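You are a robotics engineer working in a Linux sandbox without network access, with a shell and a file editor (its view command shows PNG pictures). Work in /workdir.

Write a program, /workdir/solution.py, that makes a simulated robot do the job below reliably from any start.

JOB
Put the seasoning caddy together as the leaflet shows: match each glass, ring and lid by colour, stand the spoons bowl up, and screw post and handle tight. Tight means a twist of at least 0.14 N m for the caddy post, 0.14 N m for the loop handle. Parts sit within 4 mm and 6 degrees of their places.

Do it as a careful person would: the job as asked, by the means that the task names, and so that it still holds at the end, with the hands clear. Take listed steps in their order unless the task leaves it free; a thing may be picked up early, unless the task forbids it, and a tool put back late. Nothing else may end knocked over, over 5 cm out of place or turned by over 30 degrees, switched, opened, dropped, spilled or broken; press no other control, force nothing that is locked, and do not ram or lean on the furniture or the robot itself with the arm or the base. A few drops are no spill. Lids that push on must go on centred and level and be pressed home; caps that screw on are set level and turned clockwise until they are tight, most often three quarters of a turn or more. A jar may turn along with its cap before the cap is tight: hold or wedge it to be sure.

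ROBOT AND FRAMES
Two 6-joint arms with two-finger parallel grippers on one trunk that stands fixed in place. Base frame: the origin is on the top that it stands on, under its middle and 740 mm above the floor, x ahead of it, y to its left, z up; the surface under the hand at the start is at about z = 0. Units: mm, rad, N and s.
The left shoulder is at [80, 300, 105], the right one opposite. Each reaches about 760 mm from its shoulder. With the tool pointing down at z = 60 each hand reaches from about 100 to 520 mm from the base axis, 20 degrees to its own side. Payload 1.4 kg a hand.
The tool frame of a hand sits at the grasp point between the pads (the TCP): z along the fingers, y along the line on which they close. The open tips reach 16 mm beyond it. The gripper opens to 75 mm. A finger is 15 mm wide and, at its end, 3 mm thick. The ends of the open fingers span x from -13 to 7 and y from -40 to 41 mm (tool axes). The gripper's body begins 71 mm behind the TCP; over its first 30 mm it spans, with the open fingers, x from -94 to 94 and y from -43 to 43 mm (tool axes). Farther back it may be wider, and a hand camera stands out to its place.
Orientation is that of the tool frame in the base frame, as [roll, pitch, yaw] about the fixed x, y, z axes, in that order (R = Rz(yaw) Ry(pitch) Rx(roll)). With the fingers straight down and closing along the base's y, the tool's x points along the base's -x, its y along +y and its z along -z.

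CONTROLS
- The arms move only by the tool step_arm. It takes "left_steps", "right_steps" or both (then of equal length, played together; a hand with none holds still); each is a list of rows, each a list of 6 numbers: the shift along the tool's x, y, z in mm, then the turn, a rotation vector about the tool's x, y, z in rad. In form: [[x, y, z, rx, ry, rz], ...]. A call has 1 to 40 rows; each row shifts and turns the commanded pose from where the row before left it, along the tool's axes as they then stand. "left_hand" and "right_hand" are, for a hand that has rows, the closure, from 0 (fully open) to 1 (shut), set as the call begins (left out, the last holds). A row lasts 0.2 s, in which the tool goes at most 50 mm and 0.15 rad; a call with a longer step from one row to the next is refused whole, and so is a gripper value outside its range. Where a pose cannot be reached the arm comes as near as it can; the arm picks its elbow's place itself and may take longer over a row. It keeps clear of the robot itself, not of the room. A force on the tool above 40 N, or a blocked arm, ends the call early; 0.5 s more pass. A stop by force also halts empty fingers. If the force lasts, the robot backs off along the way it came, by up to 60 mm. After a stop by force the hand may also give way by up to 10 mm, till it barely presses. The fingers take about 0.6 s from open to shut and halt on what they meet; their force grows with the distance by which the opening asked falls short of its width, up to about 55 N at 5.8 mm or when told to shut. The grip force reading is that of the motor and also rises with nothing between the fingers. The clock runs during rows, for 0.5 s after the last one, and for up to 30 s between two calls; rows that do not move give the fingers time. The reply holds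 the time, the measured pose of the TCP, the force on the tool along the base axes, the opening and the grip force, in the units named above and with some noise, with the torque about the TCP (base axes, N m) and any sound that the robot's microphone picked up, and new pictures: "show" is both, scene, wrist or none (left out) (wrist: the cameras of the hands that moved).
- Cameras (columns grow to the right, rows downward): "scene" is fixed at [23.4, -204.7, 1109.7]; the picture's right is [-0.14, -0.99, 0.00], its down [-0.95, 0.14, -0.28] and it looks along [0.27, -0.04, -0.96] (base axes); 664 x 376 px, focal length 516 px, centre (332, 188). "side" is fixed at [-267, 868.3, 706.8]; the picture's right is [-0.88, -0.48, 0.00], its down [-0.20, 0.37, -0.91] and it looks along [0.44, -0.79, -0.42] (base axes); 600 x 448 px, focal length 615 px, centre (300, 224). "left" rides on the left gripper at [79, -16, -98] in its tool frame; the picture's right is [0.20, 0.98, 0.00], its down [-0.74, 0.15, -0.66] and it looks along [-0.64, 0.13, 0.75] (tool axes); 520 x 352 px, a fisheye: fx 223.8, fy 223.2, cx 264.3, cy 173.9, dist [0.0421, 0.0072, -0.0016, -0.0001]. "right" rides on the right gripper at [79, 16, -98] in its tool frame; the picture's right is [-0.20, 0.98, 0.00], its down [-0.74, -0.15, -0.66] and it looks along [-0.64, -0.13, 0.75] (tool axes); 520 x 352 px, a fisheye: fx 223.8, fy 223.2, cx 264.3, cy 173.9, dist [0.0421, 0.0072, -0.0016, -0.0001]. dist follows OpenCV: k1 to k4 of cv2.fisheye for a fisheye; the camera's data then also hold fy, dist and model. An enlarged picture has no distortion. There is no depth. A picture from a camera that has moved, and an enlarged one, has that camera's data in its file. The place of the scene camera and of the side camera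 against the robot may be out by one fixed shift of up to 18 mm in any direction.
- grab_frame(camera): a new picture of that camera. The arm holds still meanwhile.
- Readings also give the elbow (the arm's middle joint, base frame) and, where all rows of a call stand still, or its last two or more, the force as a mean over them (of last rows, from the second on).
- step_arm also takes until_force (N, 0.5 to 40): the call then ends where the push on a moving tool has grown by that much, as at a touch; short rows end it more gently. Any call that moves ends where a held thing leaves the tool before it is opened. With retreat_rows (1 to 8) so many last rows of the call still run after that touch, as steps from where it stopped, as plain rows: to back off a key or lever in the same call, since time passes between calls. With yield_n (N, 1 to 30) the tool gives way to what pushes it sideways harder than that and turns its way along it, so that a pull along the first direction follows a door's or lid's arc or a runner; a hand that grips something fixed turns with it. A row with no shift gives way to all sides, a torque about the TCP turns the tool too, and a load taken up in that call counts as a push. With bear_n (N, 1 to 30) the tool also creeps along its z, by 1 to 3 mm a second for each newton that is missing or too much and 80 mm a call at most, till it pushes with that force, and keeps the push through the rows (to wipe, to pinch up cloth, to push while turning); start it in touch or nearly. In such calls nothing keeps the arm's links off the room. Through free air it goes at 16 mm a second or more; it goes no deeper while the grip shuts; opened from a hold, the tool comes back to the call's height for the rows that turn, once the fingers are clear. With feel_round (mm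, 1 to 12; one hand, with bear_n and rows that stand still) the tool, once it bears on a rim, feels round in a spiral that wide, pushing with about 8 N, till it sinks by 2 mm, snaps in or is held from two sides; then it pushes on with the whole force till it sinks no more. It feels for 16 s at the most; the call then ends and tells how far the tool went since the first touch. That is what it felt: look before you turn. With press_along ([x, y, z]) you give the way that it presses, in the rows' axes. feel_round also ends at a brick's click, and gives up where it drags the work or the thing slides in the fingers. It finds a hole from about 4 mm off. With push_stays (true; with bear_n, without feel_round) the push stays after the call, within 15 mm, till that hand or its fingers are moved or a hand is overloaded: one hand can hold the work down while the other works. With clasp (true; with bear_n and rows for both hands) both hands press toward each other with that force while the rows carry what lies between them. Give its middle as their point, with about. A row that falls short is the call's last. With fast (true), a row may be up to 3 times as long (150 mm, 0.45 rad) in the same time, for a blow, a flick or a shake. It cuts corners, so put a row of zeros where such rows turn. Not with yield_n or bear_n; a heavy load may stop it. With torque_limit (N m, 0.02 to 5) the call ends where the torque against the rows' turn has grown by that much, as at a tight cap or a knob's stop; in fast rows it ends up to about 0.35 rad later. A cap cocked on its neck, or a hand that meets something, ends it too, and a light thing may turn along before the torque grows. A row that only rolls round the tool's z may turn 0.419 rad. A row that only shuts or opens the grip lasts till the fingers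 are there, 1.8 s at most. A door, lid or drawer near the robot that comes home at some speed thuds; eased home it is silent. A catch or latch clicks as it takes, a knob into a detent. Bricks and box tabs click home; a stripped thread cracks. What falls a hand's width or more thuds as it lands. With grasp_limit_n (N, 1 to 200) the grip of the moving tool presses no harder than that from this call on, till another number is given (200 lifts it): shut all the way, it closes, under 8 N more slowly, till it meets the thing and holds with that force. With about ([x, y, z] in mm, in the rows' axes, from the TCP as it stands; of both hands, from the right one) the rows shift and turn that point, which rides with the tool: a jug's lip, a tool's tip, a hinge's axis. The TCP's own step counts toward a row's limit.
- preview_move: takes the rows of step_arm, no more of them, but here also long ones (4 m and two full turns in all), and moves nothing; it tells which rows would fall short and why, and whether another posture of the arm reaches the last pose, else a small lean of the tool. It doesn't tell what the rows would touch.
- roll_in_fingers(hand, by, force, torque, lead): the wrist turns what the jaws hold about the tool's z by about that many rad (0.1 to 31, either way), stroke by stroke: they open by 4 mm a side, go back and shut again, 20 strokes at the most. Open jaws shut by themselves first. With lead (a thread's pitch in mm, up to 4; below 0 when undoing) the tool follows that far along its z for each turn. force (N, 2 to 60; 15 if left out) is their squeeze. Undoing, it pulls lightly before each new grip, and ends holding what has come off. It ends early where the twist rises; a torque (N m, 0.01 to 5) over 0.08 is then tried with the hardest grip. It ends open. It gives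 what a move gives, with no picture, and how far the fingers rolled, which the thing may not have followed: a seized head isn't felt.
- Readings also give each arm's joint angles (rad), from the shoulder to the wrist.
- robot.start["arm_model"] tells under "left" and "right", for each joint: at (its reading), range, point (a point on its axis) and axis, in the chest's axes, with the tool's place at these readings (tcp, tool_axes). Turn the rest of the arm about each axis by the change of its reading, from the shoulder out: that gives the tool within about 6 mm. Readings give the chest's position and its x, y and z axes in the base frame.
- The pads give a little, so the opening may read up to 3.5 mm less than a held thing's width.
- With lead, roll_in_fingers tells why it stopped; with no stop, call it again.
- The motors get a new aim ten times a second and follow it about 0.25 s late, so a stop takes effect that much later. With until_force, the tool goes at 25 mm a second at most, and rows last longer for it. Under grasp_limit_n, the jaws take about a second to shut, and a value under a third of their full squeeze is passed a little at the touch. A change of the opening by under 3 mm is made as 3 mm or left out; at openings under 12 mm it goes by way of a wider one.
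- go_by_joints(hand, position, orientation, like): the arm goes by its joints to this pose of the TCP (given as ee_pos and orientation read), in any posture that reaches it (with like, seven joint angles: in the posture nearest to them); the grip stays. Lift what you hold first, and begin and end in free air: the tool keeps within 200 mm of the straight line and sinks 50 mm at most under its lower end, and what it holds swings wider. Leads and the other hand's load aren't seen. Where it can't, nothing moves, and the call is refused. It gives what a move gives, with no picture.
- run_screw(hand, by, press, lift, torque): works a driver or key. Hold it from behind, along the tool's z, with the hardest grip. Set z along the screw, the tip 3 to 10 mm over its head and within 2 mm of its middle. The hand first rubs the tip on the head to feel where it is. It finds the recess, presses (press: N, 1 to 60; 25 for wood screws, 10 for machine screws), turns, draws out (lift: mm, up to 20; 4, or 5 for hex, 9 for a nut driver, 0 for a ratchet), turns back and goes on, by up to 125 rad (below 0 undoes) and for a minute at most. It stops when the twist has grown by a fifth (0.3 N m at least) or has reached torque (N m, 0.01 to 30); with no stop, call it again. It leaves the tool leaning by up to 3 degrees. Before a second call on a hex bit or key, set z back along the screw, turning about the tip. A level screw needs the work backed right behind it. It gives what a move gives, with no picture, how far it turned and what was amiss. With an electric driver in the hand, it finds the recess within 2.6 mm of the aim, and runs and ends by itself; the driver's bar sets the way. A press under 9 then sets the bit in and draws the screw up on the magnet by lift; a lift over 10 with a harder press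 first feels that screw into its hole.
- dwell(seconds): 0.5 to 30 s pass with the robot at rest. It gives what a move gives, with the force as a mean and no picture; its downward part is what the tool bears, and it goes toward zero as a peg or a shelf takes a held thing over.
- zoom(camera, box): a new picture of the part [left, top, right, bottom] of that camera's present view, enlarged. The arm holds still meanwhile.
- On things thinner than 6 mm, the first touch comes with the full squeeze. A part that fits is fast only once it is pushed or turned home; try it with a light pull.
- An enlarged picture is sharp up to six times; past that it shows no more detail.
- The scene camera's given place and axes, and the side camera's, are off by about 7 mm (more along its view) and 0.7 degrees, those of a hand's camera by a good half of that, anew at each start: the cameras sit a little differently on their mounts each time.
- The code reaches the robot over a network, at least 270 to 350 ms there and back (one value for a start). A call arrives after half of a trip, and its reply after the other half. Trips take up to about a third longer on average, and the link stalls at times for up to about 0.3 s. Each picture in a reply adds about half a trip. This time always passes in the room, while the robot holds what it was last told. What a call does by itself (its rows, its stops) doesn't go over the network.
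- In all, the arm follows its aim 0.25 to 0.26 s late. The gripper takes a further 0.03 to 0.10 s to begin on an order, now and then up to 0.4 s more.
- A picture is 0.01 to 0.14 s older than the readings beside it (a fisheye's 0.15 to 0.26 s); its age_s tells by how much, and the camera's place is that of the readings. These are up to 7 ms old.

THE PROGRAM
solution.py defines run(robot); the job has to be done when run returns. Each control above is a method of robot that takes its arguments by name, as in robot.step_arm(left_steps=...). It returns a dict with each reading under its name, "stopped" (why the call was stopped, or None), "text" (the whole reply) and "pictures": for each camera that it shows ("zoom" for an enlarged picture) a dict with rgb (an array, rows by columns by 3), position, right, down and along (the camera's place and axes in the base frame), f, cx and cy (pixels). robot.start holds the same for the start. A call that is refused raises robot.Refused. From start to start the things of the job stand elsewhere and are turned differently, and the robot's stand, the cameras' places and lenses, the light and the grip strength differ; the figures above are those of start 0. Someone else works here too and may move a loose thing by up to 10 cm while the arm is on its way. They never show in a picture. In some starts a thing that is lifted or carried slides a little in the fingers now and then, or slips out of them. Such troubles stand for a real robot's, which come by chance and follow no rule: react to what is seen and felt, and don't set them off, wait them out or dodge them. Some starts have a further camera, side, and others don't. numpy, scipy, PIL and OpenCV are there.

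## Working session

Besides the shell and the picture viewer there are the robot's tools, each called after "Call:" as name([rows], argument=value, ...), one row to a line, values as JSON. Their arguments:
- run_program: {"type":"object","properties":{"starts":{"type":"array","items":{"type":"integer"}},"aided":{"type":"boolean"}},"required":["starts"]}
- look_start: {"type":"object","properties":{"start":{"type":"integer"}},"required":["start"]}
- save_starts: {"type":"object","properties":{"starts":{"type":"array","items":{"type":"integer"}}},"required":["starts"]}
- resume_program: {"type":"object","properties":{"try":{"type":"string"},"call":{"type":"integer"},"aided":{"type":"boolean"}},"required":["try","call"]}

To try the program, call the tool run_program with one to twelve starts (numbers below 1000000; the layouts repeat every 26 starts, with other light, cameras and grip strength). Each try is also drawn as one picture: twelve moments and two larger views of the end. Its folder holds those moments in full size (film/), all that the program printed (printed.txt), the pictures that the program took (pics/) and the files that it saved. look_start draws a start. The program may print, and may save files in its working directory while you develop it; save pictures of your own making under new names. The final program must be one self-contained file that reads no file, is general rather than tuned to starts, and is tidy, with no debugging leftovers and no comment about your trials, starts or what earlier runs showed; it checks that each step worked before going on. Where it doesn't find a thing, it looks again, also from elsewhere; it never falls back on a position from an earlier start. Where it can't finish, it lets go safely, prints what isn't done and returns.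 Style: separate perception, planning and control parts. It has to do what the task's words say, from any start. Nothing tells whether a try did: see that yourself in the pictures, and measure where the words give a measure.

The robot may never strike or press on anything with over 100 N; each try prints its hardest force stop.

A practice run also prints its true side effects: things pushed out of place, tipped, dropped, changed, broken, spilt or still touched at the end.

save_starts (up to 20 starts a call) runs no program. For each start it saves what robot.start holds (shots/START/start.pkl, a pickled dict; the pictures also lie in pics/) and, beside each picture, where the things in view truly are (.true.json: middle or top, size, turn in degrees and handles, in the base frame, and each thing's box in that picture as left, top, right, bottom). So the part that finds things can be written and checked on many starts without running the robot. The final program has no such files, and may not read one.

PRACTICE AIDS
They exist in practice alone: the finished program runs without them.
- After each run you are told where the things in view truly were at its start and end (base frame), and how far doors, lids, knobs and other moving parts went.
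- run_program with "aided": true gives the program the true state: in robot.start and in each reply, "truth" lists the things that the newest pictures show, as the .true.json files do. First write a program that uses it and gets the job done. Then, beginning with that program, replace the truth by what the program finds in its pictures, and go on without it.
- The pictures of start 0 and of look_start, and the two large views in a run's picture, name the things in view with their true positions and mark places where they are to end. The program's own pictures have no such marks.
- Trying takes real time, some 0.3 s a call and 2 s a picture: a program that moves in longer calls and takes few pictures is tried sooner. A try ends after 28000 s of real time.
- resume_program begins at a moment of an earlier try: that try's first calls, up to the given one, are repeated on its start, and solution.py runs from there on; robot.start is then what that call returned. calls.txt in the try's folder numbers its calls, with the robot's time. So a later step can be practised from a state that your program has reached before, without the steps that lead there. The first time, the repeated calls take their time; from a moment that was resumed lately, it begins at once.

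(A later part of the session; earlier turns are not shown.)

```bash
cd /workdir && cat src/70*
```

```text
# ======================================================================================
# The job
# ======================================================================================

HARDEST_GRIP, STEADYING_FORCE, TIGHT_TWIST, MOST_TURNS, ATTEMPTS = 60.0, 15.0, 0.22, 7, 7


@dataclass
class Step:
    """One part to fit: where it goes, how hard it is gripped, and how, standing or lying."""
    part: Thing
    seat: Seat
    squeeze: float
    standing: tuple
    lying: tuple = None
    tried: list = field(default_factory=list)
    done: bool = False

    @property
    def grips(self):
        return self.lying if self.lying and is_lying(self.part.pose) else self.standing


def leaflet_steps(world):
    """The steps in the leaflet's order. Of like parts, those go first that have to go farthest
    from the arm beside them, so that the hand need not reach over the others."""
    foot, frame = world.foot, world.frame

    def nearness(part, place):
        base = KINEMATICS["right" if part.pose[1, 3] < 0 else "left"].base[:2]
        return -norm(foot.pose[:2, 3] + frame.pose[:2, :2] @ place - base)

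    def in_turn(parts):
        return sorted(RINGS, key=lambda colour: nearness(parts[colour], RINGS[colour]))

    caddy = (frame, foot)
    steps = [Step(frame, Seat(foot, (0, 0, FOOT_TOP), STUD_TOP - FOOT_TOP, spread(0.2, 0, 0, 2 * DEG), (foot,),
                              attitude=turn("z", yaw_of(frame.pose))), 45, (Grip(43.5, 27),)),
             Step(world.post, Seat(foot, (0, 0, FOOT_TOP + HUB_TOP), 12, spread(0.2, 0.6, 0.3 * DEG, 0), caddy,
                                   threaded=True), 45, (Grip(32, 22),))]
    steps += [Step(world.glasses[colour], Seat(frame, (*RINGS[colour], 0), RING_TOP, spread(0.6, 0), caddy, 1.2),
                   35, (Grip(58, 54),)) for colour in in_turn(world.glasses)]
    steps += [Step(world.lids[colour], Seat(world.glasses[colour], (0, 0, GLASS_TOP - PLUG_DEPTH), PLUG_DEPTH,
                                            spread(0.3, 0.6, 0.6 * DEG, 0), (*caddy, world.glasses[colour]), push=10),
                   30, (Grip(22, 19),)) for colour in in_turn(world.lids)]
    steps += [Step(world.handle, Seat(world.post, (0, 0, POST_SHOULDER), 12, spread(0.2, 0.6, 0.6 * DEG, 3 * DEG),
                                      (*caddy, world.post), threaded=True),
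                   45, (Grip(43, 58, math.pi / 2), Grip(43, 9, 0.0, 1.0)), (Grip(47, 58, math.pi / 2),))]
    tubes = sorted(TUBES, key=lambda tube: nearness(world.rack, tube))
    spoons = sorted(world.spoons, key=lambda spoon: -norm(spoon.pose[:2, 3]))
    by_the_handle = [Grip(65, 8.7, askew * DEG, (askew / 25)**2) for askew in (0, -18, 18, -34, 34)]
    steps += [Step(spoon, Seat(frame, (*tube, TUBE_FLOOR), TUBE_TOP - TUBE_FLOOR,
                               spread(0.4, 0.4, 1.2 * DEG, 8 * DEG), (*world.lids.values(), *caddy), drop=20),
                   25, by_the_handle, (Grip(52, 8.7, math.pi / 2, barred=(-20 * DEG, 52 * DEG)),))
              for spoon, tube in zip(spoons, tubes)]
    return steps


class Job:
    def __init__(self, robot):
        self.world = World(robot)
        self.planner = Planner(self.world)
        self.arms = {hand: Arm(robot, self.world, hand) for hand in HANDS}
        self.parked, self.steps = set(), []

    # ---- getting about and finding things ---------------------------------------------

    def clear_view(self):
        """Lifts both hands from where they start and swings them out of the scene camera's view."""
        for hand, arm in self.arms.items():
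            raised = self.planner.within_limits(hand, shift(z=30) @ arm.pose)
            high = shift(*raised[:2, 3], 230) @ attitude(heading_of(raised), 25 * DEG)
            arm.follow([raised, *self.planner.route(hand, self.planner.within_limits(hand, high),
                                                    self.planner.parking(hand))])
            self.world.calibrate_camera(hand)
            self.parked.add(hand)

    def park(self, arm):
        if arm.hand not in self.parked:
            arm.settle(self.planner.route(arm.hand, arm.pose, self.planner.parking(arm.hand)), 10.0, 180, rows=4)
            self.parked.add(arm.hand)

    def travel(self, arm, pose, opening=None):
        for other in self.arms.values():
            if other is not arm:
                self.park(other)
        self.parked.discard(arm.hand)
        arm.follow(self.planner.route(arm.hand, arm.pose, pose, arm.load),
                   180 if arm.load is None else 100, opening)

    def look_around(self, wanted):
        """Goes on searching while any of these things is missing: with an arm moved, which may
        have hidden it from the scene camera, and with the camera of that hand."""
        eye = self.world.cameras["scene"].pose[:3, 3]
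        hands = sorted(HANDS, key=lambda hand: norm(eye - KINEMATICS[hand].base))
        for index, hand in itertools.product(range(3), hands):
            for camera in ("scene", hand):
                if all(thing.sure for thing in wanted):
                    return
                if camera == "scene":
                    self.travel(self.arms[hand], self.planner.viewpoints(hand)[index], 75.0)
                self.world.survey(camera)

    @staticmethod
    def doubt(thing):
        thing.sure = False
        raise Trouble(f"the {thing.name} is not seen where it should be")

    # ---- taking a part ----------------------------------------------------------------

    def gripping(self, part, pick, lift=0.0):
        """Tool pose for taking a part as it is now estimated, raised by a lift."""
        headings = pick.grip.headings(part.pose)
        heading = pick.heading + (0 if headings is None else wrap(headings[0] - pick.heading, math.pi))
        pose = shift(z=lift) @ grip_pose(pick.grip.place(part.pose), heading, pick.tilt)
        return self.planner.within_limits(pick.hand, pose)

    def sight(self, arm, part):
        """Looks at a part and at what it stands on."""
        if not self.world.look(arm.hand, *part.chain()[::-1])[-1]:
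            self.doubt(part)

    def overlook(self, part, pick):
        """Looks at a part from a little way off."""
        arm, opening = self.arms[pick.hand], pick.grip.pick_opening
        over = self.gripping(part, pick, pick.grip.overhang(part, part.pose))
        self.travel(arm, self.planner.lookout(arm.hand, over, opening, 80), opening)
        self.sight(arm, part)

    def approach(self, part, pick):
        """Brings the open fingers down round a part, looking twice on the way."""
        self.overlook(part, pick)
        arm, top = self.arms[pick.hand], pick.grip.overhang(part, part.pose)
        arm.settle(self.planner.route(arm.hand, arm.pose, self.gripping(part, pick, top + 12)), 2.0, 100)
        self.sight(arm, part)
        if norm(arm.pose[:2, 3] - self.gripping(part, pick)[:2, 3]) > 4:
            arm.follow([self.gripping(part, pick, top + 8)], 40)
        if pick.grip.place(part.pose)[2] > LOWEST_GRIP + 3:
            arm.lower(self.gripping(part, pick))
        else:
            arm.press(self.gripping(part, pick, -5), 4)
            arm.relax()
        print("grip error", step_between(self.gripping(part, pick), arm.pose))

    def shut(self, arm, part, grip, squeeze):
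        width = arm.close(squeeze)
        print("width", width, arm.reply[f"{arm.hand}_finger_force"])
        if not -4.5 < width - grip.width < 3:
            part.sure = False
            raise Trouble(f"the fingers shut to {width:.0f} mm on the {part.name}")

    def take(self, step, pick):
        part, arm = step.part, self.arms[pick.hand]
        print("pick", part.name, pick.hand, pick.grip, round(pick.heading / DEG), round(pick.tilt / DEG), round(pick.cost, 1))
        step.tried.append(pick)
        self.approach(part, pick)
        self.shut(arm, part, pick.grip, step.squeeze)
        lift = max(45.0, step.seat.depth + 10 if part.parent is step.seat.base else 0.0)
        self.world.gripped(arm.hand, part, aligns=pick.grip.direction is not None)
        arm.load, arm.grip = part, pick.grip
        arm.follow(self.planner.within_limits(arm.hand, shift(z=np.linspace(0, lift, 5)[1:]) @ arm.pose), 50)
        self.world.look(arm.hand, part)
        return arm

    # ---- setting a part down ----------------------------------------------------------

    @staticmethod
    def holding(arm, seat, spin, height):
        """Tool pose that holds the load this far over its seat."""
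        return seat.pose(spin, height) @ inverse(arm.load.local)

    def inspect(self, arm, seat, part):
        """Measures how far a part is from its seat. A held part may be hidden."""
        *landmarks, seen = self.world.look(arm.hand, *seat.landmarks, part)
        if False in landmarks and True not in landmarks:
            self.doubt(seat.base.chain()[-1])
        if not seen and not part.held:
            self.doubt(part)
        offset = part.pose[:3, 3] - seat.position
        print("offset", offset, "slant %.1f" % (slant_of(part.pose) / DEG), "force", arm.reply[f"{arm.hand}_contact_force"])
        return offset

    def line_up(self, arm, seat, spin):
        self.travel(arm, self.planner.hover(arm.hand, arm.load, seat, spin))
        self.inspect(arm, seat, arm.load)
        for _ in range(4):
            if self.planner.reach(arm.hand, self.holding(arm, seat, spin, seat.depth + 5)) < 0:
                raise Trouble(f"the {arm.load.name} cannot be held upright over its place")
            arm.settle([self.holding(arm, seat, spin, seat.depth + 5)], seat.tolerance)
            offset = self.inspect(arm, seat, arm.load)
            if norm(offset[:2]) < 1.3 * seat.tolerance and slant_of(
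                    inverse(seat.pose(spin)) @ arm.load.pose) < 2.5 * DEG:
                return

    def insert(self, arm, seat, spin):
        """Brings the load down into its seat, feeling round for the way in where it stops short."""
        home = seat.drop + THREAD_START * seat.threaded
        for more, radius in ((0, 0), (2, 2.5), (5, 4.5)):
            if radius:
                arm.wiggle(self.holding(arm, seat, spin, height - 3), radius, 3.0)
            if seat.drop:
                arm.follow([self.holding(arm, seat, spin, home - 3)], 25, until_force=5 + more, may_stop=True)
            else:
                arm.press(self.holding(arm, seat, spin, home), seat.push + more)
            height = self.inspect(arm, seat, arm.load)[2]
            print("pressed to %.1f" % height)
            if height < home + (6 if seat.drop else 2.5) or seat.base is None:
                return
        raise Trouble(f"the {arm.load.name} stops {height - home:.0f} mm short of its place")

    def withdraw(self, arm, part, grip):
        """Lifts the open fingers clear of a part."""
        lifts = np.linspace(5, grip.overhang(part, part.pose) + 25, 5)
        arm.follow(self.planner.within_limits(arm.hand, shift(z=lifts) @ arm.pose), 60)

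    def release(self, arm, seat):
        part = arm.load
        arm.relax()
        arm.open(arm.grip.release_opening)
        arm.load = None
        self.world.let_go(arm.hand, part, seat)
        self.withdraw(arm, part, arm.grip)
        self.inspect(arm, seat, part)

    def set_down(self, arm, seats):
        """Puts the load on the first of these seats to which the hand can bring it."""
        for seat in itertools.islice(seats, 16):
            spin = self.planner.spin(arm.hand, arm.load, arm.grip, seat)
            if spin is not None:
                self.line_up(arm, seat, spin)
                self.insert(arm, seat, spin)
                return self.release(arm, seat)
        raise Trouble(f"there is no place for the {arm.load.name}")

    def bring(self, step):
        """Brings a part to its seat or, if no hand can, to a better place on the table."""
        part, seat = step.part, step.seat
        arm = next((arm for arm in self.arms.values() if arm.load is part), None)
        if arm is None:
            pick = self.planner.pick(part, part.pose, step.grips, seat, step.tried)
            if pick is None:
                pick, seat = self.planner.detour(part, step.grips, seat, step.tried)
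            if not part.sure:
                step.tried.append(pick)
                return self.overlook(part, pick)
            arm = self.take(step, pick)
        self.set_down(arm, itertools.chain([seat], self.planner.table_seats(part)))

    # ---- screwing ---------------------------------------------------------------------

    @staticmethod
    def regrip(step, swing):
        """The grip and heading that leave the most room for turning."""
        def heading(grip):
            suited = grip.headings(step.part.pose)
            return swing.first + (0 if suited is None else 0.1 - (swing.first + 0.1 - suited[0]) % math.pi)

        grip = max(step.standing, key=heading)
        return grip, heading(grip)

    @staticmethod
    def round_about(part, grip, start, end):
        """Tool poses about a part's axis from one (heading, tilt) to another."""
        headings, tilts = np.linspace(start, end, 2 + int(norm(np.subtract(end, start)) / (5 * DEG))).T
        return grip_pose(grip.place(part.pose), headings, tilts)

    def stroke(self, step, swing, stance, speed):
        """Goes back round a part with open fingers, grips it and turns it clockwise. Gives the
        angle turned, the stance at the end, and whether the twist stopped it."""
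        part, arm, (grip, heading) = step.part, self.arms[swing.entry.hand], self.regrip(step, swing)
        arm.settle(self.round_about(part, grip, stance, (heading, swing.tilt)), 3.0, 400,
                   tries=1, rows=4, fast=True)
        self.shut(arm, part, grip, HARDEST_GRIP)
        before = heading_of(arm.pose)
        path = self.round_about(part, grip, (heading, swing.tilt), (swing.last, swing.tilt))
        weight = 9.81 * sum(thing.mass for thing in self.world.things if self.world.foot in thing.chain())
        arm.bear_down(path[0], max(3.0, STEADYING_FORCE - weight))
        print("bearing", arm.reply[f"{arm.hand}_contact_force"], arm.reply[f"{arm.hand}_wrist_torque"])
        stopped = arm.follow(path, speed, torque_limit=TIGHT_TWIST, may_stop=True, steady=True)
        turned = 1 - wrap(heading_of(arm.pose) - before + 1)
        print("stroke turned %.0f" % (turned / DEG), stopped, "torque", arm.reply[f"{arm.hand}_wrist_torque"], "force", arm.reply[f"{arm.hand}_contact_force"])
        arm.relax()
        arm.open(swing.entry.grip.pick_opening)
        self.world.screwed(part, turned)
        return turned, (heading - turned, swing.tilt), stopped

    def screw(self, step):
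        """Turns a seated part until the twist has twice stopped the hand, with the part right down."""
        part, swing = step.part, self.planner.swing(step.part, step.standing, set(HANDS) - self.parked)
        print("swing", swing.entry.hand, np.array([swing.tilt, swing.first, swing.last, swing.entry.heading, swing.entry.tilt]) / DEG)
        arm, grip = self.arms[swing.entry.hand], swing.entry.grip
        entry, stance = (swing.entry.heading, swing.entry.tilt), (swing.entry.heading, swing.tilt)
        self.approach(part, swing.entry)
        arm.follow(self.round_about(part, grip, entry, stance))
        snug, tight, total = False, False, 0.0
        while not tight and total < MOST_TURNS * 2 * math.pi:
            turned, stance, stopped = self.stroke(step, swing, stance, 100 if snug else 210)
            down = self.inspect(arm, step.seat, part)[2] < 1.5
            snug, tight = stopped and down, stopped and down and snug and turned < 30 * DEG
            total += max(turned, 1.0)
        back = (swing.entry.heading, swing.tilt)
        arm.follow([*self.round_about(part, grip, stance, back), *self.round_about(part, grip, back, entry)], 200)
        self.withdraw(arm, part, grip)
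        if not tight:
            raise Trouble(f"the {part.name} does not get tight")

    # ---- the whole job ----------------------------------------------------------------

    def back_off(self, arm, seat):
        """Takes the hand up from whatever it was doing; it keeps a load that it still has."""
        if arm.load is not None and not arm.still_holds():
            self.world.lose(arm.hand, arm.load, seat)
            arm.load = None
        arm.relax()
        if arm.load is None:
            arm.open(min(75.0, arm.opening + 16))
        rise = self.planner.rise(arm.hand, arm.pose, arm.load)
        arm.follow(rise, 60)

    def recover(self, step):
        """After trouble: gets the hands clear and finds out anew where things are."""
        for arm in [arm for arm in self.arms.values() if arm.hand not in self.parked]:
            self.back_off(arm, step.seat)
            if arm.load is None:
                self.park(arm)
            elif self.world.missing():
                self.travel(arm, self.planner.aside(arm.hand, arm.pose, arm.load))
            else:
                return
        self.world.survey()
        if len(step.tried) > 2 and not step.part.held:
            self.look_around([step.part])

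    def defer_fallen(self, step):
        """A spoon that has fallen over waits for the last tube, which is the easiest to get at."""
        for other in self.steps:
            if (other.part.shape is step.part.shape is SPOON and is_lying(step.part.pose) and not step.part.held
                    and not other.done and not is_lying(other.part.pose)):
                step.part, other.part, step.tried = other.part, step.part, []

    def perform(self, step):
        """Fits one part, starting over after each trouble."""
        troubled = False
        for _ in range(ATTEMPTS):
            try:
                if troubled:
                    self.recover(step)
                troubled = False
                self.defer_fallen(step)
                if not step.seat.holds(step.part):
                    self.bring(step)
                if step.seat.holds(step.part):
                    if step.seat.threaded:
                        checkpoint("screw")
                        self.screw(step)
                    self.world.secured(step.part)
                    step.done = True
                    return
            except Trouble as trouble:
                print(f"Trouble: {trouble}.")
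                troubled = True
        raise Trouble(f"the {step.part.name} could not be fitted")

    def begin(self):
        self.clear_view()
        self.world.survey()
        needed = [thing for thing in self.world.things if thing is not self.world.leaflet]
        self.look_around(needed)
        for thing in needed:
            if not thing.found:
                raise Trouble(f"the {thing.name} is not found")
        self.steps = leaflet_steps(self.world)

    def review(self):
        """Looks the caddy over. A part on which nothing rests and which is not seen in its place
        counts as not done."""
        world = self.world
        unseen = [step for step in self.steps if all(thing.parent is not step.part for thing in world.things)]
        for hand in sorted(HANDS, key=self.parked.__contains__):
            for pose in self.planner.overviews(hand):
                if unseen:
                    self.travel(self.arms[hand], pose, 75.0)
                    seen = world.look(hand, world.foot, world.frame, *(step.part for step in unseen))[2:]
                    unseen = [step for step, there in zip(unseen, seen)
                              if not (there and step.seat.holds(step.part))]
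        for step in unseen:
            step.done = step.part.sure = False

    def assemble(self):
        self.begin()
        for step in self.steps:
            self.perform(step)
        self.review()
        for step in self.steps:
            if not step.done:
                self.perform(step)

    def stand_down(self, arm):
        """Puts down whatever a hand still holds and takes the hand away."""
        for _ in range(3):
            try:
                if arm.hand not in self.parked:
                    self.back_off(arm, None)
                    if arm.load is not None:
                        self.set_down(arm, self.planner.table_seats(arm.load))
                    self.park(arm)
            except Trouble as trouble:
                print(f"Trouble: {trouble}.")


def run(robot):
    job = Job(robot)
    try:
        job.assemble()
    except Trouble as trouble:
        print(f"Giving up: {trouble}.")
    for arm in job.arms.values():
        job.stand_down(arm)
    undone = [step.part.name for step in job.steps if not step.done] if job.steps else ["everything"]
    print(f"Not done: {', '.join(undone)}." if undone else "The caddy is assembled.")
```

```bash
cd /workdir; cat build.py devhooks.py lg.sh; cat exp/full.py exp/drop.py
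```

```text
"""python3 build.py final | dev [exp file] [checkpoint file]"""
import sys,glob,base64,zlib
s=''.join(open(f).read() for f in sorted(glob.glob('/workdir/src/*.py')))
if sys.argv[1]=='dev':
    s+=open('/workdir/devhooks.py').read()
    ck=[a for a in sys.argv[2:] if a.endswith('.pkl')]
    s+='RESUME=%r\n'%(base64.b64encode(zlib.compress(open(ck[0],'rb').read())).decode() if ck else None)
    s+=open(([a for a in sys.argv[2:] if a.endswith('.py')]+['/workdir/exp/full.py'])[0]).read()
open('/workdir/solution.py','w').write(s);compile(s,'solution.py','exec');print(len(s.splitlines()),'lines')


# ---------------- dev hooks (not part of the final program) ----------------
import pickle, time, os, sys, traceback
np.set_printoptions(precision=2, suppress=True, linewidth=200)
class DevRobot:
    def __init__(s, robot): s.r=robot; s.start=robot.start; s.Refused=robot.Refused; s.n=0; s.truth={}; s.last=robot.start; s.clock=0
    def __getattr__(s, name):
        f=getattr(s.r,name)
        def call(**kw):
            t0=time.time();cpu=t0-DEV.get('t1',t0);s.n+=1; r=f(**kw); s.last=r; c0=s.clock; s.clock=r.get('clock',s.clock);DEV['t1']=time.time()
            for h in HANDS:
                if h+'_steps' in kw or kw.get('hand')==h:
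                    a=DEV['job'].arms[h];rd=read_pose(r,h)
                    info=f"{h} rows {len(kw.get(h+'_steps',[]))} { {k:v for k,v in kw.items() if 'steps' not in k} } pos {rd[:3,3]} lag {rd[:3,3]-a.command[:3,3]} F {r[h+'_contact_force']} M {r[h+'_wrist_torque']} open {r[h+'_opening']}";break
            else: info=kw.get('camera','')
            if name=='step_arm':
                with open('steps.pkl','ab') as g: pickle.dump(dict(n=s.n,hand=h,kw=kw,before=a.command,payload=a.tool.payload,bearing=a.bearing,reply={k:v for k,v in r.items() if k not in('pictures','truth')}),g)
            with open('trace.txt','a') as g: g.write(f"{s.n} {name} clock {s.clock} dt {s.clock-c0:.1f} real {DEV['t1']-t0:.1f} cpu {cpu:.1f} {info}\n")
            for line in r.get('text','').split('\n'):
                if not line.startswith(('left_','right_','clock','chest','truth')) and 'joints allow' not in line and name not in ('zoom','grab_frame'): print(f'   [{s.n}] TEXT',line[:300])
            for k in r:
                if 'sound' in k or 'heard' in k or 'micro' in k: print(f'   [{s.n}] SOUND',k,r[k])
            s.note(r)
            return r
        return call
    def note(s,r):
        if 'truth' in r and r.get('pictures'): s.truth=r['truth']
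DEV={}
def dev_overlay(view,items,others):
    im=view.rgb.copy()
    for shape,pose in items:
        e=visible_edges(view.lens,shape,pose,[o for o in others if o[0] is not shape],5)
        if not len(e.points): continue
        o,w=match_edges(view,e,1.3)
        for p,ww,oo in zip(e.pixels,w,o): cv2.circle(im,tuple(int(v) for v in p*16-8),11,(255,0,255) if ww>.06 and abs(oo)<1.3 else (0,0,0),-1,cv2.LINE_AA,4)
    return im
def dev_truth(thing):
    alias={'red glass':'chilli','white glass':'sugar','yellow glass':'fish','green glass':'vinegar'}
    n=alias.get(thing.name,thing.name.split()[0] if 'spoon ' in thing.name and 'rack' not in thing.name else thing.name)
    ts=[t for t in DEV['robot'].truth if n in t['name']]
    if not ts: return ''
    half={'foot':40,'ring frame':26,'post':32,'loop handle':39}.get(thing.name,38 if 'glass' in thing.name else 14.5 if 'lid' in thing.name else 57.5)
    c=apply(thing.pose,[0,0,half]);t=min(ts,key=lambda t:norm(c-t['centre']))
    return f"T{np.array(t['centre']).astype(int)} y{t['yaw']:.0f} t{t['tilt']:.0f} err{(c-t['centre']).round(1)}"
_fit_shape=fit_shape
def fit_shape(view,shape,expected,cov,scene):
    f=_fit_shape(view,shape,expected,cov,scene);DEV.setdefault('fits',[]).append((f,expected,cov,scene,shape));return f
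_ca=colour_agreement
def colour_agreement(*a):
    v=_ca(*a);DEV.setdefault('cas',[]).append(v);return v
_ta=table_around
def table_around(*a):
    v=_ta(*a);DEV.setdefault('tas',[]).append(v);return v
_print=print
def print(*a):
    with open('log.txt','a') as f: _print(*a,file=f)
def dev_wrap(name):
    orig=getattr(World,name)
    def wrapped(self,cam,view,thing,*a):
        DEV['fits']=[];DEV['cas']=[];DEV['tas']=[];before=thing.pose;t0=time.time();ok=orig(self,cam,view,thing,*a);n=DEV['robot'].n
        if DEV['fits']:
            f,exp,cov,scene,shape=max(DEV['fits'],key=lambda x:x[0].quality);d=step_between(exp,f.pose)
            print(f"   [{n}] {name} {cam} {thing.name}: {'ok' if ok else 'NO' if ok is False else 'hid'} q",' '.join('%.2f'%x[0].quality for x in DEV['fits']),*(['c',np.array(DEV['cas']),'a',np.array(DEV['tas'])] if DEV['cas'] else []),'d',(thing.pose[:3,:3]@d[:3]).round(1),(d[3:]/DEG).round(1),'m%.0f'%(d@np.linalg.solve(cov,d)),'slant %.1f'%(slant_of(thing.pose)/DEG),dev_truth(thing))
            if DEV.get('view') is not view: DEV['view']=view;DEV['im']=view.rgb.copy()
            v=View.__new__(View);v.__dict__=dict(view.__dict__,rgb=DEV['im']);DEV['im']=dev_overlay(v,[(shape,f.pose)],scene)
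            cv2.imwrite(f'v{n:04d}.jpg',DEV['im'][::-1,::-1,::-1] if cam in HANDS else DEV['im'][...,::-1],[1,88])
            DEV.setdefault('cases',[]).append(dict(n=n,name=thing.name,cam=cam,ok=ok,lens=vars(view.lens),table=view.table,exp=exp,cov=cov,pose=f.pose,q=f.quality,opening=self.openings.get(cam),mount=self.cameras[cam].local,
                camera=self.cameras[cam].pose,reading=self.tools[cam].reading if cam in HANDS else None,poses={t.name:t.pose for t in self.things if t.found},truth=DEV['robot'].truth))
        else: print(f"   [{n}] {name} {cam} {thing.name}: no candidates")
        return ok
    setattr(World,name,wrapped)
dev_wrap('measure');dev_wrap('search')
class DevPickler(pickle.Pickler):
    def persistent_id(s,o):
        if isinstance(o,DevRobot): return ('robot',)
        if isinstance(o,type) and o.__name__ in globals() and globals()[o.__name__] is o: return ('class',o.__name__)
        if isinstance(o,Shape): return ('shape',[t.name for t in DEV['job'].world.things if t.shape is o][0])
        if isinstance(o,dict) and 'pictures' in o: return ('reply',{k:v for k,v in o.items() if k!='pictures'})
class DevUnpickler(pickle.Unpickler):
    def persistent_load(s,p):
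        if p[0]=='robot': return DEV['robot']
        if p[0]=='class': return globals()[p[1]]
        if p[0]=='reply': return p[1]
        if 'fresh' not in DEV: DEV['fresh']=World(type('R',(),{'start':DEV['start0']})())
        return [t.shape for t in DEV['fresh'].things if t.name==p[1]][0]
def checkpoint(label):
    r=DEV['robot'];print(f'== checkpoint {label} at call {r.n}, clock {r.clock}, real {time.time()-DEV["t0"]:.0f}')
    with open(f'ck_{r.n:04d}.pkl','wb') as f:
        pickle.dump((r.n,DEV['start0']),f);DevPickler(f).dump(DEV['job'])
def dev_begin(robot):
    DEV.clear();DEV['robot']=r=DevRobot(robot);DEV['t0']=time.time();DEV['start0']=robot.start
    if RESUME:
        import io,base64,zlib
        f=io.BytesIO(zlib.decompress(base64.b64decode(RESUME)));r.n,DEV['start0']=pickle.load(f);DEV['job']=DevUnpickler(f).load()
    else: DEV['job']=Job(r)
    return DEV['job']
def dev_end():
    pickle.dump(DEV.get('cases',[]),open('cases.pkl','wb'));print('real time %.0f'%(time.time()-DEV['t0']))
#!/bin/bash
# lg.sh run from_call to_call [extra exclude regex]: compact log between checkpoints
awk -v a=$2 -v b=$3 '{ if (match($0,/\[[0-9]+\] /)) n=substr($0,RSTART+1,RLENGTH-3)+0; else if (match($0,/at call [0-9]+/)) n=substr($0,RSTART+8,RLENGTH-8)+0; if (n>=a && n<=b) print }' runs/$1/log.txt | grep -v -E "measure scene .*: (ok|hid)|SOUND|^  File|^    [a-z^]|^bearing|changed by as much|${4:-zzzz}" | sed -E 's/Grip\(height=([0-9.]+), width=([0-9.]+).*\)\)/G\1,\2/; s/ +/ /g; s/\[ /[/g; s/ \]/]/g; s/measure //; s/ok q/q/; s/ force \[.*//; s/ slant / s/' | cut -c1-${W:-170}
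FIRST,LAST=0,99
def run(robot):
    job=dev_begin(robot)
    try:
        try:
            if not RESUME: job.begin()
            for k,step in enumerate(job.steps):
                if FIRST<=k<=LAST and not step.done:
                    checkpoint(f'{k} {step.part.name}');job.perform(step)
            if LAST>=15:
                checkpoint('review');job.review()
                for step in job.steps:
                    if not step.done: print('REVIEW FAILED',step.part.name);job.perform(step)
        except Trouble: print(traceback.format_exc())
        for arm in job.arms.values(): job.stand_down(arm)
        checkpoint('end')
    except Exception: print(traceback.format_exc())
    finally: dev_end()
DROP={'post','loop handle','lid','spoon'}
def install_drops(job):
    rng=np.random.default_rng(int(abs(job.world.foot.pose[0,3])*100)%9973);dropped=DEV.setdefault('dropped',set())
    follow=Arm.follow
    def hooked(arm,poses,speed=150.,opening=None,**kw):
        p=arm.load
        if p is not None and speed==100 and not kw and any(k in p.name for k in DROP) and p.name not in dropped and not RESUME:
            dropped.add(p.name);far=[k for k in range(1,len(poses)-4) if norm(apply(poses[k+2]@p.local,p.shape.centre)[:2]-job.world.foot.pose[:2,3])>135]
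            if far:
                k=int(rng.choice(far));follow(arm,poses[:k+1],speed);arm.load=None
                follow(arm,poses[k:k+4],speed,min(75,arm.opening+14),steady=True);arm.open(0.);arm.load=p
                print('DROPPED',p.name,'at',apply(p.pose,p.shape.centre));checkpoint('dropped '+p.name)
                raise Trouble('dropped on purpose')
        return follow(arm,poses,speed,opening,**kw)
    Arm.follow=hooked
_scene_view=World.scene_view
def saving_scene_view(w):
    v=_scene_view(w);n=DEV['robot'].n
    cv2.imwrite(f'mosaic_{n:04d}.png',v.rgb[...,::-1])
    with open(f'pre_{n:04d}.pkl','wb') as f:
        pickle.dump((n,DEV['start0']),f);DevPickler(f).dump(DEV['job'])
    pickle.dump(dict(lens=vars(v.lens),table=v.table,truth=DEV['robot'].truth),open(f'mosaic_{n:04d}.pkl','wb'))
    return v
World.scene_view=saving_scene_view
def run(robot):
    job=dev_begin(robot)
    try:
        if not RESUME:
            job.begin();s=job.steps;lid=[x for x in s[6:10] if x.seat.base is s[2].part][0]
            job.steps=[s[0],s[1],s[2],lid,s[10],s[11],s[13]]
            for x in job.steps[-2:]: x.seat.landmarks=(lid.part,job.world.frame,job.world.foot)
        install_drops(job)
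        screw=Job.screw;Job.screw=lambda job,step:screw(job,step) if step.part is job.world.post else None
        for k,step in enumerate(job.steps):
            if not step.done:
                checkpoint(f'{k} {step.part.name}')
                try:
                    if RESUME and any(a.load is not None for a in job.arms.values()): job.recover(step)
                    job.perform(step)
                except Trouble:
                    print(traceback.format_exc())
                    for arm in job.arms.values(): job.stand_down(arm)
        for arm in job.arms.values(): job.stand_down(arm)
        checkpoint('end')
    except Exception: print(traceback.format_exc())
    finally: dev_end()
```

```bash
cd /workdir && grep -n "def gripped" -A26 tmp/src_ctx5/40_world.py; cat tmp/mock.py; cat tmp/t3.py; cat tmp/ck.py; cat dev.py | head -60; cat sub.py
```

```text
442:    def gripped(self, hand, thing, aligns):
443-        """The fingers have shut on a thing: it is now midway between them and along their pads.
444-        With aligns, they have also turned it square to themselves."""
445-        tool = self.tools[hand]
446-        local = inverse(tool.pose) @ thing.pose
447-        axis = unit(local[:3, 2] * [1, 0, 1])
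448-        pinch = apply(local, [0, 0, (GRIP_POINT - local[:3, 3]) @ local[:3, 2]]) * [1, 0, 1]
449-        origin = pinch - axis * ((GRIP_POINT - local[:3, 3]) @ local[:3, 2])
450-        axes = np.c_[np.cross([0, 1, 0], axis), [0, 1, 0], axis]
451-        yaw = yaw_of(axes.T @ local[:3, :3])
452-        local[:3, :3], local[:3, 3] = axes, origin
453-        local = local @ turn("z", round(yaw / (math.pi / 2)) * math.pi / 2 if aligns else yaw)
454-        carry = adjoint(inverse(local) @ shift(*pinch))
455-        known, play = (carry @ np.diag(np.square(scatter)) @ carry.T + spread(0, yaw=yaw_scatter)
456-                       for scatter, yaw_scatter in (
457-                           ([0.8, 0.3, 0.8, 0.5 * DEG, 1.5 * DEG, 0], 1.5 * DEG * bool(thing.yaw_range)),
458-                           ([0.8, 0.1, 1.2, 0.3 * DEG, 1.5 * DEG, 0], 0.5 * DEG * bool(thing.yaw_range))))
459-        self.put(thing, tool, local, known, play)
460-        tool.payload = thing.mass
461-
462-    def let_go(self, hand, thing, seat):
463-        """The fingers have opened: the thing is expected to have settled into its seat."""
464-        self.estimate.hand_over(thing, seat.base)
465-        if seat.base is None:
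466-            thing.play = spread(1.0, slant=1.5 * DEG)
467-            self.estimate.loosen(thing, thing.play)
468-        else:
"""Kinematic mock: python3 tmp/mock.py first last [seed]; tests planning feasibility."""
import os;os.environ['OMP_NUM_THREADS']=os.environ['OPENBLAS_NUM_THREADS']='1'
exec(open('dev.py').read())
import traceback
LAY=pickle.load(open('tmp/layouts.pkl','rb'));_print=print;LOG=[]
def print(*a): LOG.append(' '.join(str(x) for x in a))
def checkpoint(l): pass
class Mock:
    class Refused(Exception): pass
    def __init__(s,start):
        s.start=start;s.pose={h:read_pose(start,h) for h in HANDS};s.open={h:75. for h in HANDS};s.clock=0;s.job=None;s.worst=99;s.note=''
    def step_arm(s,**kw):
        h='left' if 'left_steps' in kw else 'right';stopped=None;text='';job=s.job;arm=job.arms[h];poses=[]
        if h+'_hand' in kw: s.open[h]=75*(1-kw[h+'_hand'])
        for r in kw[h+'_steps']:
            s.pose[h]=s.pose[h]@twist(r);s.clock+=max(.2,norm(np.array(r[:3]))/25*('until_force' in kw));poses.append(s.pose[h])
            k=KINEMATICS[h];q=k.joints(s.pose[h])
            if np.minimum(q-k.LOW,k.HIGH-q).min()<-.003 or pose_distance(k.tool(q),s.pose[h])>1: text='out of reach'
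        if kw.get(h+"_hand")==1 and arm.load is not None: s.open[h]=arm.grip.width-1
        if 'torque_limit' in kw and s.step.part.pose[2,3]-s.step.seat.position[2]<.3:
            s.pose[h]=poses[0];poses=poses[:1];stopped='twist asked';text='now the measured'
        if s.open[h]>0 or arm.load is not None:
            k=KINEMATICS[h];true=k.tool(k.joints(np.array(poses))+arm.tool.errors[:6])
            g=job.planner.clearance(h,true,s.open[h],job.planner.obstacles(s.step.part if s.step else None)).min()
            if g<s.worst and s.step:
                s.worst=g;obs=[t for t in job.world.things if t.found and t is not (s.step.part if s.step else None) and t.chain()[-1].parent is None]
                p=true[job.planner.clearance(h,true,s.open[h],[(t.shape,t.pose) for t in obs]).argmin()];cen,rad=hand_spheres(s.open[h])
                d=[(t.shape.distance(apply(inverse(t.pose)@p,cen))-rad,t.name) for t in obs];d,name=min(d,key=lambda x:x[0].min())
                fn=[f.name for f in traceback.extract_stack() if '70_job' in f.filename][-1]
                s.note=f'({fn} {name} {cen[d.argmin()].round().astype(int)} h{heading_of(p)/DEG:.0f})' if d.min()<g+.5 else f'({fn} own)'
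        s.clock+=.9
        out={'stopped':stopped,'text':text}
        for x in HANDS: out.update({x+'_ee_pos':s.pose[x][:3,3],x+'_orientation':Rotation.from_matrix(s.pose[x][:3,:3]).as_euler('xyz'),x+'_opening':s.open[x],x+'_contact_force':[0,0,0],x+'_wrist_torque':[0,0,0],x+'_finger_force':0})
        return out
def fill(w,lay,rng,jit):
    T=lay['things'];get=lambda n:[t for t in T if n in t['name']]
    P=lambda t,yaw=0:shift(*t['centre'][:2])@turn('z',yaw)
    put=lambda th,p,par=None:w.put(th,par,p,spread(.1),ON_TABLE)
    put(w.foot,shift(*rng.normal(size=2)*jit*.3)@P(get('foot')[0]));f=get('ring frame')[0];put(w.frame,P(f,(f['yaw']+rng.normal()*jit*.3)*DEG));put(w.leaflet,lay['leaflet'])
    for c,n in dict(red='chilli',white='sugar',yellow='fish',green='vinegar').items():
        put(w.glasses[c],P(get(n)[0]));put(w.lids[c],P(get(c+' lid')[0]))
    a,b=(np.array(get(n)[0]['centre'][:2]) for n in ('post','handle'));put(w.stand,shift(*(a+b)/2)@turn('z',math.atan2(*(b-a)[::-1])))
    S=sorted(get('spoon'),key=lambda t:t['centre'][0]);a,b=(np.array(S[k]['centre'][:2]) for k in (0,3));put(w.rack,shift(*(a+b)/2)@turn('z',math.atan2(*(b-a)[::-1])))
    w.seek('scene',None)
def nudge(job,thing,rng,far=100):
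    w=job.world
    for _ in range(50):
        d=rng.uniform(30,far);a=rng.uniform(0,6.3);p=shift(d*math.cos(a),d*math.sin(a))@thing.pose
        if p[0,3]>60 and gaps(apply(p,thing.shape.points)[None],0.,job.planner.obstacles(*[t for t in w.things if thing in t.chain()])+ROBOT_PARTS)[0]>12:
            thing.local=p;return
def trial(s,seed,mode=''):
    rng=np.random.default_rng(seed*100+s);r=Mock(pickle.load(open(f'shots/{s}/start.pkl','rb')));job=r.job=Job(r);w=job.world;r.step=None
    def look(h,*t):
        r.clock+=.6
        for x in t: x.sure=True
        return [True]*len(t)
    w.look=look;w.calibrate_camera=lambda h:True
    for t in w.tools.values(): t.errors[:6]=rng.normal(size=6)*Tool.OFFSET_SPREAD*.8*(seed>0)
    done=[]
    def survey():
        if not done: fill(w,LAY[s],rng,20*(seed>0));done.append(1)
    w.survey=survey
    def shut(arm,part,grip,sq): arm.close(sq);r.open[arm.hand]=grip.width-1;arm._step([arm.STILL],arm.command)
    job.shut=shut
    for a in job.arms.values():
        a.press=lambda pose,f,a=a:a.follow([pose],25.,until_force=f)
        a.STIFFNESS=1e9
    job.begin();line=[];ok=True
    for step in job.steps:
        r.step=step;r.worst=99;n=len(LOG);t0=time.time();p=step.part
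        if 'n' in mode and p.parent is None and rng.random()<.5: nudge(job,p,rng)
        if 'f' in mode and p.lying:
            old=p.pose
            for _ in range(200):
                c=old[:2,3]+rng.uniform(0,.8)*(w.foot.pose[:2,3]-old[:2,3])+rng.normal(size=2)*30
                q=shift(*c)@turn('z',rng.uniform(0,6.3))@p.lying_pose()
                if gaps(apply(q,p.shape.points)[None],0.,job.planner.obstacles(p)+ROBOT_PARTS)[0]>10: w.put(p,None,q,spread(.1),ON_TABLE);break
        try: job.perform(step)
        except Exception as e: LOG.append(traceback.format_exc() if not isinstance(e,Trouble) else 'FAIL '+str(e));ok=False
        pk=' '.join(f'{t.hand[0]}{t.tilt/DEG:.0f}' for t in step.tried);sw=[l[6:] for l in LOG[n:] if l.startswith('swing')]
        tr=sorted(set(l for l in LOG[n:] if l.startswith(('Trouble','Traceback'))))
        line.append(f"{''.join(x[0] for x in p.name.split())}:{pk} g{r.worst:.0f}"+(r.note if r.worst<3.5 else '')+(' '+sw[0].replace('  ',' ') if sw and 'v' in mode else '')+(f' {tr} at {p.pose[:3,3]}' if tr else ''))
        if not ok:
            for a in job.arms.values():
                if a.load: a.load=None;a.tool.payload=0
            w.put(p,step.seat.base,shift(*step.seat.place),spread(.1),IN_HOLE)
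            for h in HANDS: r.pose[h]=job.arms[h].command=w.tools[h].reading=w.tools[h].reading_for(job.planner.parking(h));job.parked.add(h)
    r.step=step;r.worst=99;job.review();[job.stand_down(a) for a in job.arms.values()];line.append('rev g%.0f'%r.worst)
    _print(s,seed,'OK' if ok else 'FAIL','t%.0f'%r.clock,' | '.join(line),flush=True)
    return job
if __name__=='__main__':
    for seed in eval(sys.argv[2]):
        for s in eval(sys.argv[1]): trial(s,seed,sys.argv[3] if len(sys.argv)>3 else '')
import os;os.environ['OMP_NUM_THREADS']=os.environ['OPENBLAS_NUM_THREADS']='1'
exec(open('dev.py').read())
exec(open('devhooks.py').read());RESUME=None
run=sys.argv[1]
def print(*a): _print(' '.join(str(x) for x in a).split(' d [')[0].replace('search scene','').replace('[0] ','').strip(),end=' | ')
m=load(run,'mosaic.pkl');cs=load(run,'cases.pkl')
os.chdir('tmp')
class R: start=m['start'];Refused=Exception
job=dev_begin(R());DEV['robot'].truth=cs[0]['truth']
w=job.world;w.scene_view=lambda:View(m['rgb'],Lens(**m['lens']),m['table'])
for h in HANDS: w.tools[h].reading=job.planner.parking(h)
w.survey();dev_end();_print()
import os;os.environ['OMP_NUM_THREADS']=os.environ['OPENBLAS_NUM_THREADS']='1'
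exec(open('dev.py').read())
_p=print
exec(open('devhooks.py').read());print=_p
def loadck(f):
    DEV.clear();DEV['robot']=None;g=open(f,'rb');n,DEV['start0']=pickle.load(g);DEV['job']=DevUnpickler(g).load();return DEV['job']
import pickle,glob,time,sys,json
from mont import mont
def loadsrc(g,upto='99'):
    for f in sorted(glob.glob('/workdir/src/*.py')):
        if f.split('/')[-1][:2]<=upto: exec(compile(open(f).read(),f,'exec'),g)
def load(run,name='log.pkl'): return pickle.load(open(f'/workdir/runs/{run}/{name}','rb'))
loadsrc(globals())
np.set_printoptions(precision=2, suppress=True, linewidth=170)
def truth(r,name): return [t for t in r['truth'] if name in t['name']]
def overlay(view,items,scene=(),scale=1,flip=False):
    im=cv2.resize(view.rgb,None,fx=scale,fy=scale,interpolation=cv2.INTER_CUBIC)
    for shape,pose in items:
        e=visible_edges(view.lens,shape,pose,[s for s in scene if s[0] is not shape])
        if not len(e.points): continue
        o,w=match_edges(view,e,1.3)
        for p,ww,oo in zip(e.pixels,w,o): cv2.circle(im,tuple((p*scale*16-8).astype(int)),12,(255,0,255) if ww>.06 and abs(oo)<1.2 else (0,0,0),-1,cv2.LINE_AA,4)
    return im[::-1,::-1].copy() if flip else im
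def mkview(p): return View(p['rgb'],Lens.of(p),table_tone(p['rgb']))
from scipy.spatial import cKDTree
def bundle(items,make,g,free,rounds=5,tol=2.5):
    """items: dicts view,pose,prior(cov),exp(pose),scene,arg"""
    for rd in range(rounds):
        acc={};ng=len(free);H=np.eye(ng)*.05;B=np.zeros(ng);back=[];res=[];t=max(1.3,tol*.75**rd)
        for it in items:
            v=it['view'];sh=make(g,it.get('arg'));e=visible_edges(v.lens,sh,it['pose'],it['scene'],3)
            s,w=match_edges(v,e,t);J=np.c_[edge_motion(v.lens,e,it['pose']),np.ones(len(s))];G=[]
            def disp(sh2):
                e2=visible_edges(v.lens,sh2,it['pose'],it['scene'],1.)
                d,j=cKDTree(np.c_[e2.pixels,e2.normals*6]).query(np.c_[e.pixels,e.normals*6])
                return np.where(d<2.5,((e2.pixels[j]-e.pixels)*(e.normals+e2.normals[j])/2).sum(1),np.nan)
            d0=disp(sh)
            for k in free: G.append((disp(make({**g,k:g[k]+.15},it.get('arg')))-d0)/.15)
            G=np.array(G).T;ok=np.isfinite(G).all(1);G=np.nan_to_num(G)
            w=w*ok/(1+(s/(.7*t))**2)/.5**2/4
            P=np.zeros((7,7));P[:6,:6]=np.linalg.inv(it['prior']);P[6,6]=1/.2**2
            a=acc.setdefault(it.get('group',id(it)),[P,0,-P@np.r_[step_between(it['exp'],it['pose']),0]])
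            a[0]=a[0]+J.T@(J*w[:,None]);a[1]=a[1]+J.T@(G*w[:,None]);a[2]=a[2]+J.T@(w*s);H+=G.T@(G*w[:,None]);B+=G.T@(w*s);res.append(s[w>.03])
        for a in acc.values(): a[0]=np.linalg.inv(a[0]);H-=a[1].T@a[0]@a[1];B-=a[1].T@a[0]@a[2]
        back=[acc[it.get('group',id(it))] for it in items]
        d=np.linalg.solve(H,B);g={**g,**{k:g[k]+x for k,x in zip(free,d)}}
        for it,(Hj,JG,Js) in zip(items,back): it['pose']=it['pose']@twist((Hj@(Js-JG@d))[:6])
        print('med res %.2f'%np.median(np.abs(np.concatenate(res))),' '.join(f'{k}={g[k]:.2f}({x:.2f})' for k,x in zip(free,np.sqrt(np.diag(np.linalg.inv(H))))))
    return g
def sub(f,a,b):
    s=open(f).read();assert s.count(a)==1,(f,a,s.count(a));open(f,'w').write(s.replace(a,b))
```

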